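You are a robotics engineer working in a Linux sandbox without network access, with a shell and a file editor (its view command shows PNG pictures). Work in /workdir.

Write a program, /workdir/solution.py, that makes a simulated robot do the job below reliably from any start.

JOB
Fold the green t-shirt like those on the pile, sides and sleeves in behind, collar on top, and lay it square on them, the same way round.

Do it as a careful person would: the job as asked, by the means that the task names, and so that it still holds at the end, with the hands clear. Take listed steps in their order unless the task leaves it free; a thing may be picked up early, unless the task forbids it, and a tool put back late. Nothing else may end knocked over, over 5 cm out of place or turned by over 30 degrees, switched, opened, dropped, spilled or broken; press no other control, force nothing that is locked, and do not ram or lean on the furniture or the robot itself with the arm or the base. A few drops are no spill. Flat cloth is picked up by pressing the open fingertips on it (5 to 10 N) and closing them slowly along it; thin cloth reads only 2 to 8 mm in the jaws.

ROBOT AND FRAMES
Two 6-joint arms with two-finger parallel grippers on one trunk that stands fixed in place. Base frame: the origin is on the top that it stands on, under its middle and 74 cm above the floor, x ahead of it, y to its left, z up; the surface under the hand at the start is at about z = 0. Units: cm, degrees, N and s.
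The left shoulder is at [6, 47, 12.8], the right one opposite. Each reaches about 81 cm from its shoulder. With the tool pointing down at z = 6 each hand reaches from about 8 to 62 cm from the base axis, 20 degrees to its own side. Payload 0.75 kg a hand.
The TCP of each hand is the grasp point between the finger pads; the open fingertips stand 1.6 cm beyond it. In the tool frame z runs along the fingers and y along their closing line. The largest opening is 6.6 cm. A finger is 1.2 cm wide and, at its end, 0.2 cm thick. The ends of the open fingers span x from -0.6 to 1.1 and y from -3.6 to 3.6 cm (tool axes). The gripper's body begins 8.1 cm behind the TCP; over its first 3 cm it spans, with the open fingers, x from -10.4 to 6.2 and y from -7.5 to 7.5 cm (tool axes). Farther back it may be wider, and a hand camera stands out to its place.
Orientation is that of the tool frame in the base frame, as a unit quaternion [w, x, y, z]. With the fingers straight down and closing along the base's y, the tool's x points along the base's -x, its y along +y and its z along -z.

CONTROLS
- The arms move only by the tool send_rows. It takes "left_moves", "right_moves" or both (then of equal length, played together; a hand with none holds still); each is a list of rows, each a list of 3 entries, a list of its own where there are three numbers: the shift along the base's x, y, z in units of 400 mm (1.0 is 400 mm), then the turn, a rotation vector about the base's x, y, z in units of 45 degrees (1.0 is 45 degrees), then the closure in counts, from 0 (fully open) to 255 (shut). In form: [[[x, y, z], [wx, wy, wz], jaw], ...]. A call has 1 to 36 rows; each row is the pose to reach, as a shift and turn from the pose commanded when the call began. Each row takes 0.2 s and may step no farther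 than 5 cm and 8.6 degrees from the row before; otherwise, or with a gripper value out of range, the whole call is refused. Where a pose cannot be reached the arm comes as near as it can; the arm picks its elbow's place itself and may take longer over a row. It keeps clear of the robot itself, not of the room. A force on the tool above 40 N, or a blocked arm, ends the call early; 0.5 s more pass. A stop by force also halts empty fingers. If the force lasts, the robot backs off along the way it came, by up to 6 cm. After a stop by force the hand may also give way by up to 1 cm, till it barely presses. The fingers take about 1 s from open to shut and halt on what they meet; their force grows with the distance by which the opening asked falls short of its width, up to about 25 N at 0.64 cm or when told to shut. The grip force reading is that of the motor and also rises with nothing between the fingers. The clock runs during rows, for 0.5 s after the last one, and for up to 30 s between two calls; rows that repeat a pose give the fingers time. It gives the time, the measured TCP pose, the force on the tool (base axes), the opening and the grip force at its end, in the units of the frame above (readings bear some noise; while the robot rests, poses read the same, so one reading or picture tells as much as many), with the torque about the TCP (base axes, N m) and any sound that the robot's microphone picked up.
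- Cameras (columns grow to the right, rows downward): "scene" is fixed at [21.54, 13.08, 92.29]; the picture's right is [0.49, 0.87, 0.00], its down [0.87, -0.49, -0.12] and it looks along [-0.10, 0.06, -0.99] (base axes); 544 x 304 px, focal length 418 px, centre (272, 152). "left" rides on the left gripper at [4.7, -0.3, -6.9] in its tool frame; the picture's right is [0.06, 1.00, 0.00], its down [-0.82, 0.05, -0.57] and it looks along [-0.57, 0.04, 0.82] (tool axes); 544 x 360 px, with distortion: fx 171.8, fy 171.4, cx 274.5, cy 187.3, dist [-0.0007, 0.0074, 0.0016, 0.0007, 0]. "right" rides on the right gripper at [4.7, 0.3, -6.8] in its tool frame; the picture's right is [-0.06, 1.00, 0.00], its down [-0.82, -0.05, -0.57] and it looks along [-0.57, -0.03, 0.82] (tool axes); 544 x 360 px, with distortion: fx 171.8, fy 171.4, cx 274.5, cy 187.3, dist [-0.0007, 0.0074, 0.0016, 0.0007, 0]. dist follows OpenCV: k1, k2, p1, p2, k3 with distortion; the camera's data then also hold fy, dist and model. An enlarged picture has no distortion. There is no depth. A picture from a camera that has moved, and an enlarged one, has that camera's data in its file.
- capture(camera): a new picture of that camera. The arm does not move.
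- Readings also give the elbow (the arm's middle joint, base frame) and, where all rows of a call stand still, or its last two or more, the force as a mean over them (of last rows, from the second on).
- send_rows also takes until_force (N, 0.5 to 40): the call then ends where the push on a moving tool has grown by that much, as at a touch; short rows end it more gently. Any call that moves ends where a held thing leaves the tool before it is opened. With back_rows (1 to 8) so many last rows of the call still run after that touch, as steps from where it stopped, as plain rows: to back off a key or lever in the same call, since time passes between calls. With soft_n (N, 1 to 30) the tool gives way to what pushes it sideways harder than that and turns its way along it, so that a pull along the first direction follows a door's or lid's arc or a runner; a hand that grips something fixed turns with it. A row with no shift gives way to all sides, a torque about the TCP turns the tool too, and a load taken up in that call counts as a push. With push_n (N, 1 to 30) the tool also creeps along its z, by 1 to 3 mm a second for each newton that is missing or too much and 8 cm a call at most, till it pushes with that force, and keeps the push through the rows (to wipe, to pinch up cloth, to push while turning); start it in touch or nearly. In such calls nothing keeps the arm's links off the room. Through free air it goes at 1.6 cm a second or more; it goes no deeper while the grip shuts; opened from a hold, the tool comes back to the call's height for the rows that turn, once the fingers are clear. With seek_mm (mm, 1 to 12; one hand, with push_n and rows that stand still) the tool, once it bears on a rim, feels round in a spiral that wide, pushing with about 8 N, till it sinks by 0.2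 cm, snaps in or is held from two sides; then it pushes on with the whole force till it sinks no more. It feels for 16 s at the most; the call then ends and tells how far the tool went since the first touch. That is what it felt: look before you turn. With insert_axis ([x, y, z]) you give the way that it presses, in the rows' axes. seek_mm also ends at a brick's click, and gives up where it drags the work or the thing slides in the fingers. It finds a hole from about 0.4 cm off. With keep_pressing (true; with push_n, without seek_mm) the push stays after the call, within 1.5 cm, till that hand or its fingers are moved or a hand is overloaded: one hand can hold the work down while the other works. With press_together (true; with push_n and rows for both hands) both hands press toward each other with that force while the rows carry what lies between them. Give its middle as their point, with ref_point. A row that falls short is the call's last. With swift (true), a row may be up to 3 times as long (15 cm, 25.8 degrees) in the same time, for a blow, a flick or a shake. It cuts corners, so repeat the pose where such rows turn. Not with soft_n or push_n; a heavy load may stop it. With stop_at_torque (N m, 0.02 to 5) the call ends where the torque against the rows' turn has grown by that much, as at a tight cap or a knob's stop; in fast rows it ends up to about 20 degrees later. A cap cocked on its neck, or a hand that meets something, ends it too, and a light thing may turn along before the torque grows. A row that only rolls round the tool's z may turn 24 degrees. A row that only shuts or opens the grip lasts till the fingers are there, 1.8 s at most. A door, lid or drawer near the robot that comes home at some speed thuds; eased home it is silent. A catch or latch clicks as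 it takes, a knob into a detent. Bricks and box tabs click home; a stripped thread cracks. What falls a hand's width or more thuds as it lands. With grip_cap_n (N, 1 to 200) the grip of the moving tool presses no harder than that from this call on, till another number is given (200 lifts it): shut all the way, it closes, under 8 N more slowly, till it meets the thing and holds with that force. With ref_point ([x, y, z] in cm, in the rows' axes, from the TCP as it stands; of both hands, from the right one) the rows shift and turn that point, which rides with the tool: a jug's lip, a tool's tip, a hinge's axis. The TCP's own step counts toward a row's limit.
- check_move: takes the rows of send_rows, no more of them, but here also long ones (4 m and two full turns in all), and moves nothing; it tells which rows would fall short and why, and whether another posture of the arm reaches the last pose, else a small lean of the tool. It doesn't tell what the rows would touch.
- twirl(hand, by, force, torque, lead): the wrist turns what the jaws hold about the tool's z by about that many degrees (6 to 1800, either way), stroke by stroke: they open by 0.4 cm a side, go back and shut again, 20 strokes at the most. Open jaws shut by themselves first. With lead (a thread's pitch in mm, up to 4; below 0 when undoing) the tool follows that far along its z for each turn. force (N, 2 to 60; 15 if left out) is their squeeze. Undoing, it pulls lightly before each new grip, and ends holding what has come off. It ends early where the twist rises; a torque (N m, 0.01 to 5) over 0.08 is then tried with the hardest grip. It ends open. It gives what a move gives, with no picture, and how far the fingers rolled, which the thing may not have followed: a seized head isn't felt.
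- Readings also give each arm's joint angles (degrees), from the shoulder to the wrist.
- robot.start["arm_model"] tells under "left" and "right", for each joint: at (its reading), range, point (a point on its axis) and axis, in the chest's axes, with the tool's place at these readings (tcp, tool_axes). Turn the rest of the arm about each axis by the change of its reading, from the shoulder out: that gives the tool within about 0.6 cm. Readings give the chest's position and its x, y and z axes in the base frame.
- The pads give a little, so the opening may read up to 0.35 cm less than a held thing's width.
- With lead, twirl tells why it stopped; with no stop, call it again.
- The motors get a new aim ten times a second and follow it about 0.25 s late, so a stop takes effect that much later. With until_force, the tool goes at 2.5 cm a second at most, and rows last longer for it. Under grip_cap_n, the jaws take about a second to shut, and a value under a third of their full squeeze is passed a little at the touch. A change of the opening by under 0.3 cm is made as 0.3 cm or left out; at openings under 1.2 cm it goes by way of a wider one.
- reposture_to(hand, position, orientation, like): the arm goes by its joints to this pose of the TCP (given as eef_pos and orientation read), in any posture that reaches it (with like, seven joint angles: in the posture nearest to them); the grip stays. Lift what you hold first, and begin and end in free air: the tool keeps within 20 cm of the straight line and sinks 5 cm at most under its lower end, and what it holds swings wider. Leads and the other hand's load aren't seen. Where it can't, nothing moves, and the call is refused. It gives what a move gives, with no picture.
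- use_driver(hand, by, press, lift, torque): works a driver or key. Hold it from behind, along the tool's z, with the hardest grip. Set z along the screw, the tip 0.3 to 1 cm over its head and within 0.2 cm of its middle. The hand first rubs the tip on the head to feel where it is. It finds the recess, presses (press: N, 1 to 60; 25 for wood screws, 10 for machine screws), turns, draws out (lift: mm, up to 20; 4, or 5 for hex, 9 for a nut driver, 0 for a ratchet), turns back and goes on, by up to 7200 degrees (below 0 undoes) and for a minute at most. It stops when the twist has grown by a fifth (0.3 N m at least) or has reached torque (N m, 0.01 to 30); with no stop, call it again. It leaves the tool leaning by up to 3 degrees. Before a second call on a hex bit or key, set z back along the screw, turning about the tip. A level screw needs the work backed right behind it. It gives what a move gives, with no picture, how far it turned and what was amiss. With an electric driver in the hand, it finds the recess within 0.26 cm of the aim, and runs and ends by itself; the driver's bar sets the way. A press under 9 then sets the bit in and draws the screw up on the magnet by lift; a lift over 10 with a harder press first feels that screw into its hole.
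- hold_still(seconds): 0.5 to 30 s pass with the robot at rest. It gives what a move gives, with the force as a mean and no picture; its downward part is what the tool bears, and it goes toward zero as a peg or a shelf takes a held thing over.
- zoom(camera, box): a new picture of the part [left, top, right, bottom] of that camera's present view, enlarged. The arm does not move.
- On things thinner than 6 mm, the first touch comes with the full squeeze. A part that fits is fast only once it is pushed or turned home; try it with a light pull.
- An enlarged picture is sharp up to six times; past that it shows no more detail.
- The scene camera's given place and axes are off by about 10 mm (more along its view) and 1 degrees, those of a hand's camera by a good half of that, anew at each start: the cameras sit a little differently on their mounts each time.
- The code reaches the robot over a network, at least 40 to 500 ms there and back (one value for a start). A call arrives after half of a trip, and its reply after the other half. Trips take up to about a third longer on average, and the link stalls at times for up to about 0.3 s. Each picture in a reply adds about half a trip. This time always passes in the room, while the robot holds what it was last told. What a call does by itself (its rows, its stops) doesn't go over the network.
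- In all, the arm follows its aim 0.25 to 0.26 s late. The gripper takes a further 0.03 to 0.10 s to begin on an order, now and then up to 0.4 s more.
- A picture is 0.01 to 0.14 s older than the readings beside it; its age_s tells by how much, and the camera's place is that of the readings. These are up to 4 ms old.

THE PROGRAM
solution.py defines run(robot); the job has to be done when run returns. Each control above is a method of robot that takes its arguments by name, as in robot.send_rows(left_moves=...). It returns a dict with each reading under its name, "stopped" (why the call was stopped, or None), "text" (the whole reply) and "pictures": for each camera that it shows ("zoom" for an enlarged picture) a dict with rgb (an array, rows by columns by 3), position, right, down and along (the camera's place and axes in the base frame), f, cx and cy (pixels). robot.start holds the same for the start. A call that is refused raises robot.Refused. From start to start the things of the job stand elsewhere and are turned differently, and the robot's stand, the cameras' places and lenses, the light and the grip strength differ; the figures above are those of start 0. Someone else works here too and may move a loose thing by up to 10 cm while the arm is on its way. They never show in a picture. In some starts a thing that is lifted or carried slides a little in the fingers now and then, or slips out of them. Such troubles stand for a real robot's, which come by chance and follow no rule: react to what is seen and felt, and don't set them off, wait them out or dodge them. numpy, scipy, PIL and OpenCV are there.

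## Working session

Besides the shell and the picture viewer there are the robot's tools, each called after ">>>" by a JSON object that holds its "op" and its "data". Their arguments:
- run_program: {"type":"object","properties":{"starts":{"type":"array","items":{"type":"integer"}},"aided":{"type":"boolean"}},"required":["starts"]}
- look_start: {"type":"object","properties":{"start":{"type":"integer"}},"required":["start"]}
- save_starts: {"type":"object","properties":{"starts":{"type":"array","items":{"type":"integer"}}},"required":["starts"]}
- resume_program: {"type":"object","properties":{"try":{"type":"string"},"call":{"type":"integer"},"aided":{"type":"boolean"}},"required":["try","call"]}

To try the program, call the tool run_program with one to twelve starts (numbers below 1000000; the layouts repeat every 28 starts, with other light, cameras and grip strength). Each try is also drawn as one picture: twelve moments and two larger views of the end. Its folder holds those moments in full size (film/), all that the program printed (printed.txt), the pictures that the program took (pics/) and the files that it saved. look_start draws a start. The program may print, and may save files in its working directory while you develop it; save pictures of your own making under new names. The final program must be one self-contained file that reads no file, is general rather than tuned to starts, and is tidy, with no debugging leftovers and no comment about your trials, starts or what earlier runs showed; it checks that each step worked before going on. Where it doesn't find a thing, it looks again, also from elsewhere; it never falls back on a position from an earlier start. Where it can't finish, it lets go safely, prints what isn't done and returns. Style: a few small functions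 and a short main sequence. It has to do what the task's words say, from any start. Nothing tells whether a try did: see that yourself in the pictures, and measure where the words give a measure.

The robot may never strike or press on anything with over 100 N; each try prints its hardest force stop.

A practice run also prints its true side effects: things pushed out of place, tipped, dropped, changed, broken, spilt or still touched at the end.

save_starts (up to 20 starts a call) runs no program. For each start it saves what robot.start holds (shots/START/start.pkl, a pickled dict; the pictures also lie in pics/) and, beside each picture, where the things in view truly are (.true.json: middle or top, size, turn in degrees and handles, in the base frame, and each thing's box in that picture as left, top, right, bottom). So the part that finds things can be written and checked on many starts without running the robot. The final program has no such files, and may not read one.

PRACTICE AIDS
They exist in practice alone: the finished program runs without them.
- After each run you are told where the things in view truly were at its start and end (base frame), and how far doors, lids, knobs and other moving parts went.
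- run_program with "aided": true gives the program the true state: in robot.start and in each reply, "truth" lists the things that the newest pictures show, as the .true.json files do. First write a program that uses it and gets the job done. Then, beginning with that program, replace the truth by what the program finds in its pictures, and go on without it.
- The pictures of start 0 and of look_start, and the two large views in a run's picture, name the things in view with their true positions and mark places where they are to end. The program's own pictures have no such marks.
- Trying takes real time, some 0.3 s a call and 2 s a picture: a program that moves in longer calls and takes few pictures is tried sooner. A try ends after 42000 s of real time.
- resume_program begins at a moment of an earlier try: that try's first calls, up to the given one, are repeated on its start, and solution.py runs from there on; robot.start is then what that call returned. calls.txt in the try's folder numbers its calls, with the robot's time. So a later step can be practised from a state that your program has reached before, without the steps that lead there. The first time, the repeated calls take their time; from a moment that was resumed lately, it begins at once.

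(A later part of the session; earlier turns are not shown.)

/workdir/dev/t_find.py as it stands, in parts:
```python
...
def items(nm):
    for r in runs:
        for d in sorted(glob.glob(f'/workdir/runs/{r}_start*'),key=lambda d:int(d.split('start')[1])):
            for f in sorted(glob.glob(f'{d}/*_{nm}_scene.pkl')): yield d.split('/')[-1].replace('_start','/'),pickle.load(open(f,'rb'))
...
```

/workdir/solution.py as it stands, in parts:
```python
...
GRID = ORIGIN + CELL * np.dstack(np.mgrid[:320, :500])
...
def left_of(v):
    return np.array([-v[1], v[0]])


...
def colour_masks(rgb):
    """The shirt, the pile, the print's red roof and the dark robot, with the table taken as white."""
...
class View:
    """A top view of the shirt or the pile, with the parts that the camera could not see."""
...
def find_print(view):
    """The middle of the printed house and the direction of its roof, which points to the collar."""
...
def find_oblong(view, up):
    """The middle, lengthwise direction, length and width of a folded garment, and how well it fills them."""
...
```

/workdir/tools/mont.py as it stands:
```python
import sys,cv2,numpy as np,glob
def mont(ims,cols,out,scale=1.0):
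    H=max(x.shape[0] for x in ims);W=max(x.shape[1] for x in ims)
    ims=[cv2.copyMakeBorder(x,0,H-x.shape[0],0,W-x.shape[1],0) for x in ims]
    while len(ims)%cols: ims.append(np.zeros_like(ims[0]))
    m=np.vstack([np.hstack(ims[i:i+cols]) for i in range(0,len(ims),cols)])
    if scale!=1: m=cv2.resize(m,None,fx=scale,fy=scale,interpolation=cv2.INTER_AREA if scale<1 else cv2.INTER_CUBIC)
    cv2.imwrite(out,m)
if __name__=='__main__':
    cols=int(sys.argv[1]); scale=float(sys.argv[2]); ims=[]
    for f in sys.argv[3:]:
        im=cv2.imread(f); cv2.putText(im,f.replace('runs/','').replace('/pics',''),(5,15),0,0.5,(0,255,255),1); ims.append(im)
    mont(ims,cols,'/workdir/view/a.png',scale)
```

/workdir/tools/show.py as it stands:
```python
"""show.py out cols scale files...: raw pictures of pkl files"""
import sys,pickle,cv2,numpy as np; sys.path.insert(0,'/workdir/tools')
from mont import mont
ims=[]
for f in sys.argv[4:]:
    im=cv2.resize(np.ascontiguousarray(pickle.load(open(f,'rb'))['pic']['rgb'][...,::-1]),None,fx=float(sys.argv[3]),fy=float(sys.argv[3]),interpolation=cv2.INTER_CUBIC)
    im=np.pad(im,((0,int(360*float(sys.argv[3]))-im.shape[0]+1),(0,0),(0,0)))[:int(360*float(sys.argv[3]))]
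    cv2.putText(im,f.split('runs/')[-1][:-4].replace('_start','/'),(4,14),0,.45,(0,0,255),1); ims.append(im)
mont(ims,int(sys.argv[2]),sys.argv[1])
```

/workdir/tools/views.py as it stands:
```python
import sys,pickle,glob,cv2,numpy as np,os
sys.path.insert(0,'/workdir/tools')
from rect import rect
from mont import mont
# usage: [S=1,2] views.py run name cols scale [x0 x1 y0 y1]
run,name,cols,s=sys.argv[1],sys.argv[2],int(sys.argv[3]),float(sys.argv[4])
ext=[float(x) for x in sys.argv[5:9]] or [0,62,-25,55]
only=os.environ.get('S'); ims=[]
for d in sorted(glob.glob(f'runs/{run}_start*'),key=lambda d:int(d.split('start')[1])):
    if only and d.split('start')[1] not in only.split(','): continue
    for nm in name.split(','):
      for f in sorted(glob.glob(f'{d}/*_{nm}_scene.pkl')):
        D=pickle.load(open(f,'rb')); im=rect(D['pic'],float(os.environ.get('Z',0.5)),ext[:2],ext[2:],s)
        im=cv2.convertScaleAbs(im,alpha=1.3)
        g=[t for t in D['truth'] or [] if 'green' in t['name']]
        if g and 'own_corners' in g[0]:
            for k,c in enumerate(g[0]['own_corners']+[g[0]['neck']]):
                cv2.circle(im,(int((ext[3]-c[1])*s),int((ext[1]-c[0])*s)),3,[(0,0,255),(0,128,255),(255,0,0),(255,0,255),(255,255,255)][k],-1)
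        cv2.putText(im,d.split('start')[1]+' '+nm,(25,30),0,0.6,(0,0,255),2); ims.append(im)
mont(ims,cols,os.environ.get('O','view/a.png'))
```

```bash
cd /workdir; cat dev/lib.py | head -40; cat > dev/t_strip.py <<'E'
"""widths of the strips along their length: t_strip.py run"""
import sys,pickle,glob,numpy as np
G={'__name__':'sol'}; exec(open('/workdir/solution.py').read(),G); globals().update({k:v for k,v in G.items() if not k.startswith('__')})
for d in sorted(glob.glob(f'/workdir/runs/{sys.argv[1]}_start*'),key=lambda d:int(d.split('start')[1])):
    f=sorted(glob.glob(d+'/*'+(sys.argv[2] if len(sys.argv)>2 else 'layonpile.survey')+'_scene.pkl'))
    if not f: continue
    D=pickle.load(open(f[0],'rb')); p=dict(D['pic']); p.update(colour_masks(p['rgb'])); v=View(p,'shirt',1)
    try: o=find_oblong(v,find_print(v)[1])
    except Exception as e: print(d[-7:],e); continue
    c=GRID[v.patch]-o.middle; s=o.length/2-c@o.up; t=c@left_of(o.up); house=find_print(v)[0]-o.middle
    w=[(t[abs(s-k)<1].min().round(1),t[abs(s-k)<1].max().round(1)) for k in (5,14,24,34,44)]
    g=[x for x in D['truth'] if 'green' in x['name']][0]; oc=np.array(g['own_corners']+[g['neck']])[:,:2]; oc-=np.array(g['centre'][:2])
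    print(d.split('start')[1].rjust(2),'L %.1f'%o.length,'W',[float(round(b-a,1)) for a,b in w],'mid',[float(round((b+a)/2,1)) for a,b in w],'house %.1f'%(house@left_of(o.up)),'hemA,B,slB,slA,neck t',(oc@left_of(o.up)).round(1))
E
python3 dev/t_strip.py 012; python3 - <<'E'
import pickle,cv2,numpy as np,glob
ims=[]
for f,box in ((glob.glob('/workdir/runs/012_start9/*failed*')[0],None),):
    pass
st=pickle.load(open('/workdir/shots/0/start.pkl','rb')); print(st['arm_model']['right'])
E
F="$(ls runs/012_start5/*pinch.lineup_right* | tail -2 | head -1) $(ls runs/012_start5/*pinch.lineup_left* | tail -2| head -1) $(ls runs/012_start4/*layonpile.lineup_right* | head -1) $(ls runs/012_start22/*layonpile.lineup_right* | head -1)"; python3 tools/show.py view/a.png 2 1.25 $F
```

```text
import numpy as np, cv2, time, pickle, os
from scipy.spatial.transform import Rotation as R, Slerp
HANDS=('left','right')
SHOULDER={'left':np.array([6,47,12.8]),'right':np.array([6,-47,12.8])}
DOWN=R.from_matrix(np.diag([-1.,1,-1]))
UP=np.array([0,0,1.])
def quat(q): return R.from_quat([q[1],q[2],q[3],q[0]])
def unit(v): v=np.asarray(v,float); return v/np.linalg.norm(v)
def heading(a): return np.array([np.cos(np.radians(a)),np.sin(np.radians(a)),0.])
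def bearing(v): return np.degrees(np.arctan2(v[1],v[0]))
def wrap(a,p=360): return (a+p/2)%p-p/2
def ori(yaw=0,lean=0,towards=0):
    """fingers down, turned by yaw, then leaning so that they point 'lean' degrees towards the bearing"""
    return R.from_rotvec(np.cross(heading(towards),UP)*np.radians(lean))*R.from_euler('z',yaw,degrees=True)*DOWN
def joints(h,p,q):
    M=q.as_matrix(); z=M[:,2]
    w=np.asarray(p)-19.97*z-SHOULDER[h]; d=np.linalg.norm(w); rho=np.hypot(w[0],w[1])
    if d>60.5 or d<8: return None
    a,b=30.59,30.0
    elev=np.arctan2(w[2],rho)+np.arccos((a*a+d*d-b*b)/(2*a*d))
    out=np.array([w[0]/rho,w[1]/rho,0]); E=a*(np.cos(elev)*out+np.sin(elev)*UP); f=(w-E)/b
    side=np.cross(UP,out); ax=np.cross(f,z); n=np.linalg.norm(ax); ax=ax/n if n>1e-6 else side
    roll=np.degrees(np.arctan2(np.cross(side,ax)@f,side@ax))
    pitch=np.degrees(np.arccos(np.clip(f@z,-1,1)))
    twist=np.degrees(np.arctan2(np.cross(ax,M[:,1])@z,ax@M[:,1]))
    return dict(waist=bearing(w),sh=90-np.degrees(elev)-11.3,elbow=np.degrees(np.arccos(np.clip(E@f/a,-1,1)))+11.3,roll=roll,pitch=pitch,twist=twist,d=d,E=E+SHOULDER[h])
def reachable(h,p,q):
    j=joints(h,p,q)
    return j is not None and j['d']<59.3 and j['sh']<67 and j['pitch']<122 and abs(j['twist'])<170 and j['elbow']<172
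def easy(h,p,yaw,lean0=0):
    return ease(h,p,ori(yaw,lean0,bearing(np.asarray(p)-SHOULDER[h])))
LEANS=np.radians(np.arange(0,121,1.5))[:,None]
def ease(h,p,q):
    arm=np.asarray(p)-SHOULDER[h]; k=unit([arm[1],-arm[0],0]); z=q.apply([0,0,1.])
    f=z*np.cos(LEANS)+np.cross(k,z)*np.sin(LEANS)+k*(k@z)*(1-np.cos(LEANS))
    w=arm-19.97*f; d=np.linalg.norm(w,axis=1); rho=np.hypot(w[:,0],w[:,1])+1e-6
    el=np.arctan2(w[:,2],rho)+np.arccos(np.clip((30.59**2+d*d-900)/(2*30.59*d),-1,1))
    E=30.59*np.c_[np.cos(el)*w[:,0]/rho,np.cos(el)*w[:,1]/rho,np.sin(el)]
    ok=(d<59.3)&(((w-E)*f).sum(1)/30>np.cos(np.radians(122)))&(el>np.radians(11.7))
    i=np.argmax(ok) if ok.any() else np.argmin(d)
 1 L 46.7 W [18.6, 18.8, 19.0, 19.0, 18.8] mid [-0.2, 0.0, 0.0, 0.1, -0.4] house -0.2 hemA,B,slB,slA,neck t [ 3.3 -4.5  2.6 -6.5 -1. ]
 2 L 46.3 W [19.5, 19.8, 19.9, 19.7, 20.2] mid [-0.4, -0.1, 0.2, 0.0, -1.3] house 0.1 hemA,B,slB,slA,neck t [ 1.3 -6.2  4.4 -6.2  0.6]
 3 L 47.3 W [19.5, 20.0, 20.0, 20.0, 19.8] mid [-0.1, -0.2, 0.1, 0.0, -0.3] house 0.3 hemA,B,slB,slA,neck t [ 2.8 -6.4  3.2 -6.3  1. ]
 4 L 47.3 W [18.5, 18.8, 19.3, 19.7, 22.3] mid [-0.2, 0.1, 0.0, 0.0, -0.5] house -0.3 hemA,B,slB,slA,neck t [ 5.3 -8.3  5.4 -7.3  0.6]
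 5 L 48.4 W [18.7, 19.5, 20.0, 19.5, 20.3] mid [-0.5, 0.1, 0.2, 0.1, 0.2] house 0.6 hemA,B,slB,slA,neck t [ 4.8 -6.6  3.2 -5.3  1.5]
 6 L 47.5 W [19.3, 19.7, 20.3, 20.5, 20.2] mid [-0.3, -0.2, 0.0, -0.2, -0.3] house 0.3 hemA,B,slB,slA,neck t [ 3.1 -5.7  4.  -6.9  0.6]
 9 L 47.2 W [20.1, 20.3, 20.8, 21.3, 22.0] mid [-0.2, -0.0, 0.1, -0.0, -0.6] house 0.4 hemA,B,slB,slA,neck t [ 4.9 -8.4  4.3 -6.6  0.5]
12 L 47.0 W [19.5, 19.8, 20.3, 20.5, 19.5] mid [-0.2, 0.0, 0.3, 0.2, -0.4] house -0.4 hemA,B,slB,slA,neck t [ 2.7 -5.8  4.5 -5.2 -0.7]
22 L 47.4 W [19.0, 19.5, 20.3, 21.3, 21.8] mid [-0.3, -0.1, -0.0, -0.0, -0.4] house -0.7 hemA,B,slB,slA,neck t [ 5.1 -6.7  6.2 -3.5 -0. ]
23 L 46.7 W [19.0, 19.8, 20.8, 22.0, 21.3] mid [0.3, 0.2, -0.1, 0.3, 0.7] house -0.8 hemA,B,slB,slA,neck t [ 7.3 -5.4  5.6  0.7 -0.2]
25 L 47.6 W [19.3, 19.7, 20.3, 20.8, 20.6] mid [-0.5, -0.2, 0.2, -0.1, -0.5] house 0.5 hemA,B,slB,slA,neck t [ 2.1 -5.1  2.9 -7.4  0.3]
{'at': [63.05, 35.15, 0.0, 37.32, 0.08, 108.57, 62.82], 'range': [[-175.0, 175.0], [-104.0, 70.0], [0.0, 0.0], [2.0, 178.0], [-175.0, 175.0], [-105.0, 126.0], [-175.0, 175.0]], 'point': [[6.0, -47.0, -4.8], [6.0, -47.0, 0.0], [6.0, -47.0, 0.0], [16.03, -27.26, 21.1], [24.68, -10.26, 27.13], [29.0, -1.76, 30.14], [28.9, -1.93, 19.67]], 'axis': [[0.0, 0.0, 1.0], [-0.8914, 0.4532, 0.0], [0.0, 0.0, 0.0], [-0.8914, 0.4532, 0.0], [0.4322, 0.85, 0.3011], [-0.8916, 0.4528, 0.0014], [-0.0095, -0.0156, -0.9998]], 'slides': [False, False, False, False, False, False, False], 'tcp': [28.82, -2.07, 10.17], 'tool_axes': [[-1.0, -0.0037, 0.0087], [-0.0038, 0.9999, -0.0156], [-0.0087, -0.0156, -0.9998]]}
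```

View /workdir/view/a.png

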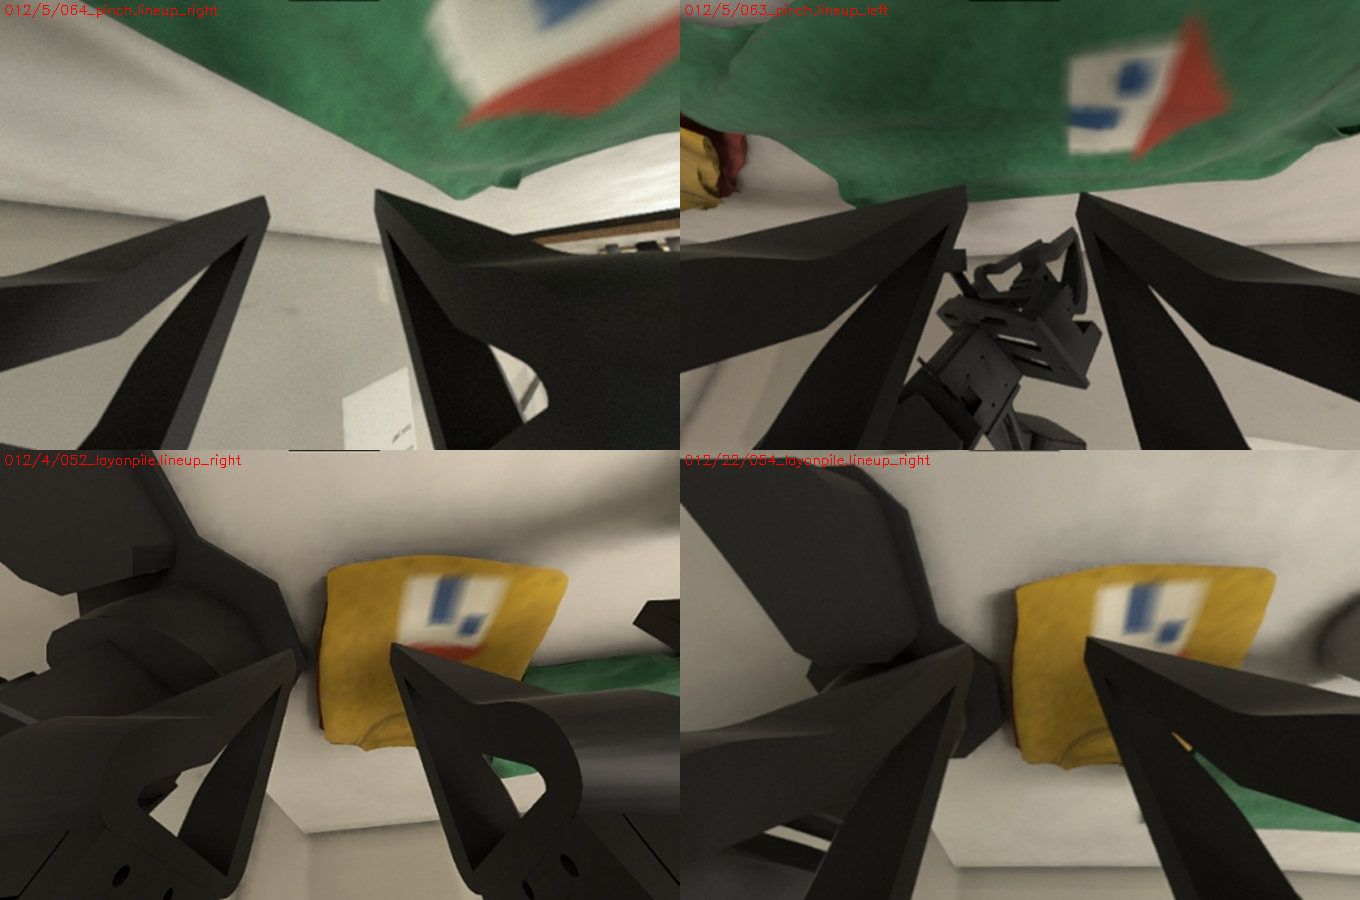

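```bash
cd /workdir; sed -i 's/g\[0\]\[.own_corners.\]+\[g\[0\]\[.neck.\]\]/g[0]["own_corners"]+[g[0]["neck"]]/' tools/views.py; python3 tools/views.py 012 takehem.survey 6 4.2 8 58 -6 48; grep -A1 -E 'layinline' runs/012_start7/log.txt | grep own | cut -c1-150; for s in 1 2 3 4 5 6 9 12 22 23 25; do grep -A1 -E 'layinline' runs/012_start$s/log.txt | grep own | head -1| cut -c1-150; done
```

```text
      own=[[40.0, 0.6, 14.6], [31.3, 4.0, 0.2], [45.0, 8.4, 4.1], [36.5, 7.4, 48.6]] neck=[38.1, 5.5, 27.7]
      own=[[40.6, 28.6, 0.3], [25.8, 13.9, 0.2], [46.4, 13.6, 0.1], [38.3, 61.8, 5.1]] neck=[44.4, 38.1, 0.2]
      own=[[35.2, 15.2, 25.2], [28.5, 6.7, 8.3], [40.1, 10.6, 13.9], [31.6, 15.6, 58.9]] neck=[30.0, 14.6, 38.3]
      own=[[31.2, 15.0, 25.6], [23.6, 16.0, 9.2], [38.8, 20.2, 15.4], [31.1, 16.0, 59.9]] neck=[29.2, 12.3, 39.1]
      own=[[41.4, 24.5, 0.2], [33.6, 10.5, 0.1], [44.3, 11.4, 0.1], [36.6, 40.0, 31.2]] neck=[36.1, 31.1, 6.0]
      own=[[41.0, 26.6, 0.7], [30.7, 15.7, 0.1], [43.9, 12.4, 0.1], [37.9, 61.8, 5.9]] neck=[38.4, 35.8, 1.2]
      own=[[31.9, 12.0, 24.6], [27.6, 7.0, 8.1], [40.6, 12.2, 13.6], [31.5, 15.6, 59.6]] neck=[29.5, 9.6, 38.3]
      own=[[28.9, 13.7, 25.2], [24.4, 16.8, 8.8], [39.7, 19.4, 14.7], [30.3, 16.3, 60.1]] neck=[28.9, 10.4, 38.7]
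      own=[[37.0, 19.9, 2.6], [33.8, 10.1, 0.2], [45.6, 9.7, 0.1], [38.9, 46.3, 25.6]] neck=[35.1, 31.1, 3.3]
      own=[[36.8, 23.4, 2.9], [33.2, 13.1, 0.2], [45.3, 11.0, 0.1], [38.3, 61.6, 6.2]] neck=[35.8, 34.8, 1.7]
      own=[[29.8, 9.8, 24.9], [27.4, 8.8, 8.2], [40.8, 11.2, 13.6], [31.5, 16.0, 59.9]] neck=[29.7, 8.8, 38.4]
      own=[[29.8, 13.7, 25.0], [24.7, 18.4, 8.9], [41.0, 20.8, 15.0], [30.5, 16.7, 60.3]] neck=[29.4, 11.6, 38.6]
      own=[[39.0, 22.4, 0.4], [34.0, 8.6, 0.2], [45.2, 11.9, 0.1], [35.7, 32.6, 37.0]] neck=[36.4, 25.6, 11.0]
      own=[[38.1, 24.7, 1.8], [29.3, 15.4, 0.2], [44.7, 12.6, 0.1], [37.9, 61.2, 6.4]] neck=[37.3, 36.7, 2.7]
      own=[[29.6, 11.0, 24.3], [26.8, 7.6, 7.8], [40.3, 12.7, 13.2], [31.3, 15.8, 59.7]] neck=[30.2, 8.4, 38.0]
      own=[[28.3, 10.4, 25.1], [23.5, 13.4, 8.4], [38.7, 17.6, 14.1], [30.2, 16.7, 60.4]] neck=[29.7, 9.5, 38.8]
      own=[[37.0, 22.1, 0.9], [33.0, 10.7, 0.2], [45.5, 10.6, 0.1], [38.0, 42.9, 28.4]] neck=[35.6, 31.8, 3.9]
      own=[[37.1, 24.8, 0.9], [30.1, 14.9, 0.2], [44.1, 11.4, 0.1], [38.1, 61.2, 6.5]] neck=[37.6, 35.7, 1.8]
      own=[[38.7, -3.3, 19.2], [32.8, -2.0, 2.6], [34.1, 8.4, 8.1], [35.6, 2.1, 52.6]] neck=[37.1, -0.3, 31.6]
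      own=[[38.6, -0.2, 16.4], [33.1, 1.6, 0.2], [39.5, 11.5, 5.3], [36.4, 7.0, 49.3]] neck=[37.4, 4.1, 28.6]
      own=[[40.1, -2.6, 15.6], [32.6, -0.4, 0.2], [39.8, 10.8, 4.5], [36.3, 4.4, 49.3]] neck=[37.6, 1.9, 27.9]
      own=[[38.9, -2.1, 16.8], [32.7, 0.8, 0.4], [38.2, 11.1, 6.4], [34.6, 3.4, 51.8]] neck=[35.4, 1.1, 29.7]
      own=[[43.4, 5.4, 11.5], [31.9, -5.0, 0.2], [41.3, 14.2, 0.4], [36.4, 9.0, 47.8]] neck=[37.7, 7.0, 24.2]
      own=[[39.8, 1.0, 13.8], [32.7, 2.0, 0.2], [41.7, 13.4, 1.8], [36.4, 8.8, 47.4]] neck=[38.9, 4.8, 25.4]
      own=[[35.7, 1.0, 14.8], [30.2, 5.9, 0.2], [45.3, 5.7, 4.4], [36.8, 7.3, 48.8]] neck=[37.3, 4.4, 28.3]
      own=[[41.6, -2.3, 20.7], [33.6, -3.6, 4.6], [46.3, -1.5, 9.7], [36.3, -0.9, 52.8]] neck=[35.4, 2.0, 34.0]
      own=[[37.2, 1.8, 14.1], [32.3, 3.4, 0.2], [41.5, 12.8, 2.8], [35.6, 9.2, 48.3]] neck=[38.1, 5.2, 26.6]
      own=[[42.4, 4.1, 13.3], [33.2, -3.6, 0.2], [36.4, 14.7, 2.1], [35.6, 8.5, 48.4]] neck=[38.2, 5.7, 25.7]
      own=[[40.2, -7.3, 19.4], [35.1, -9.9, 2.9], [46.7, -0.3, 7.8], [37.2, -4.6, 53.0]] neck=[37.0, -5.0, 31.3]
```

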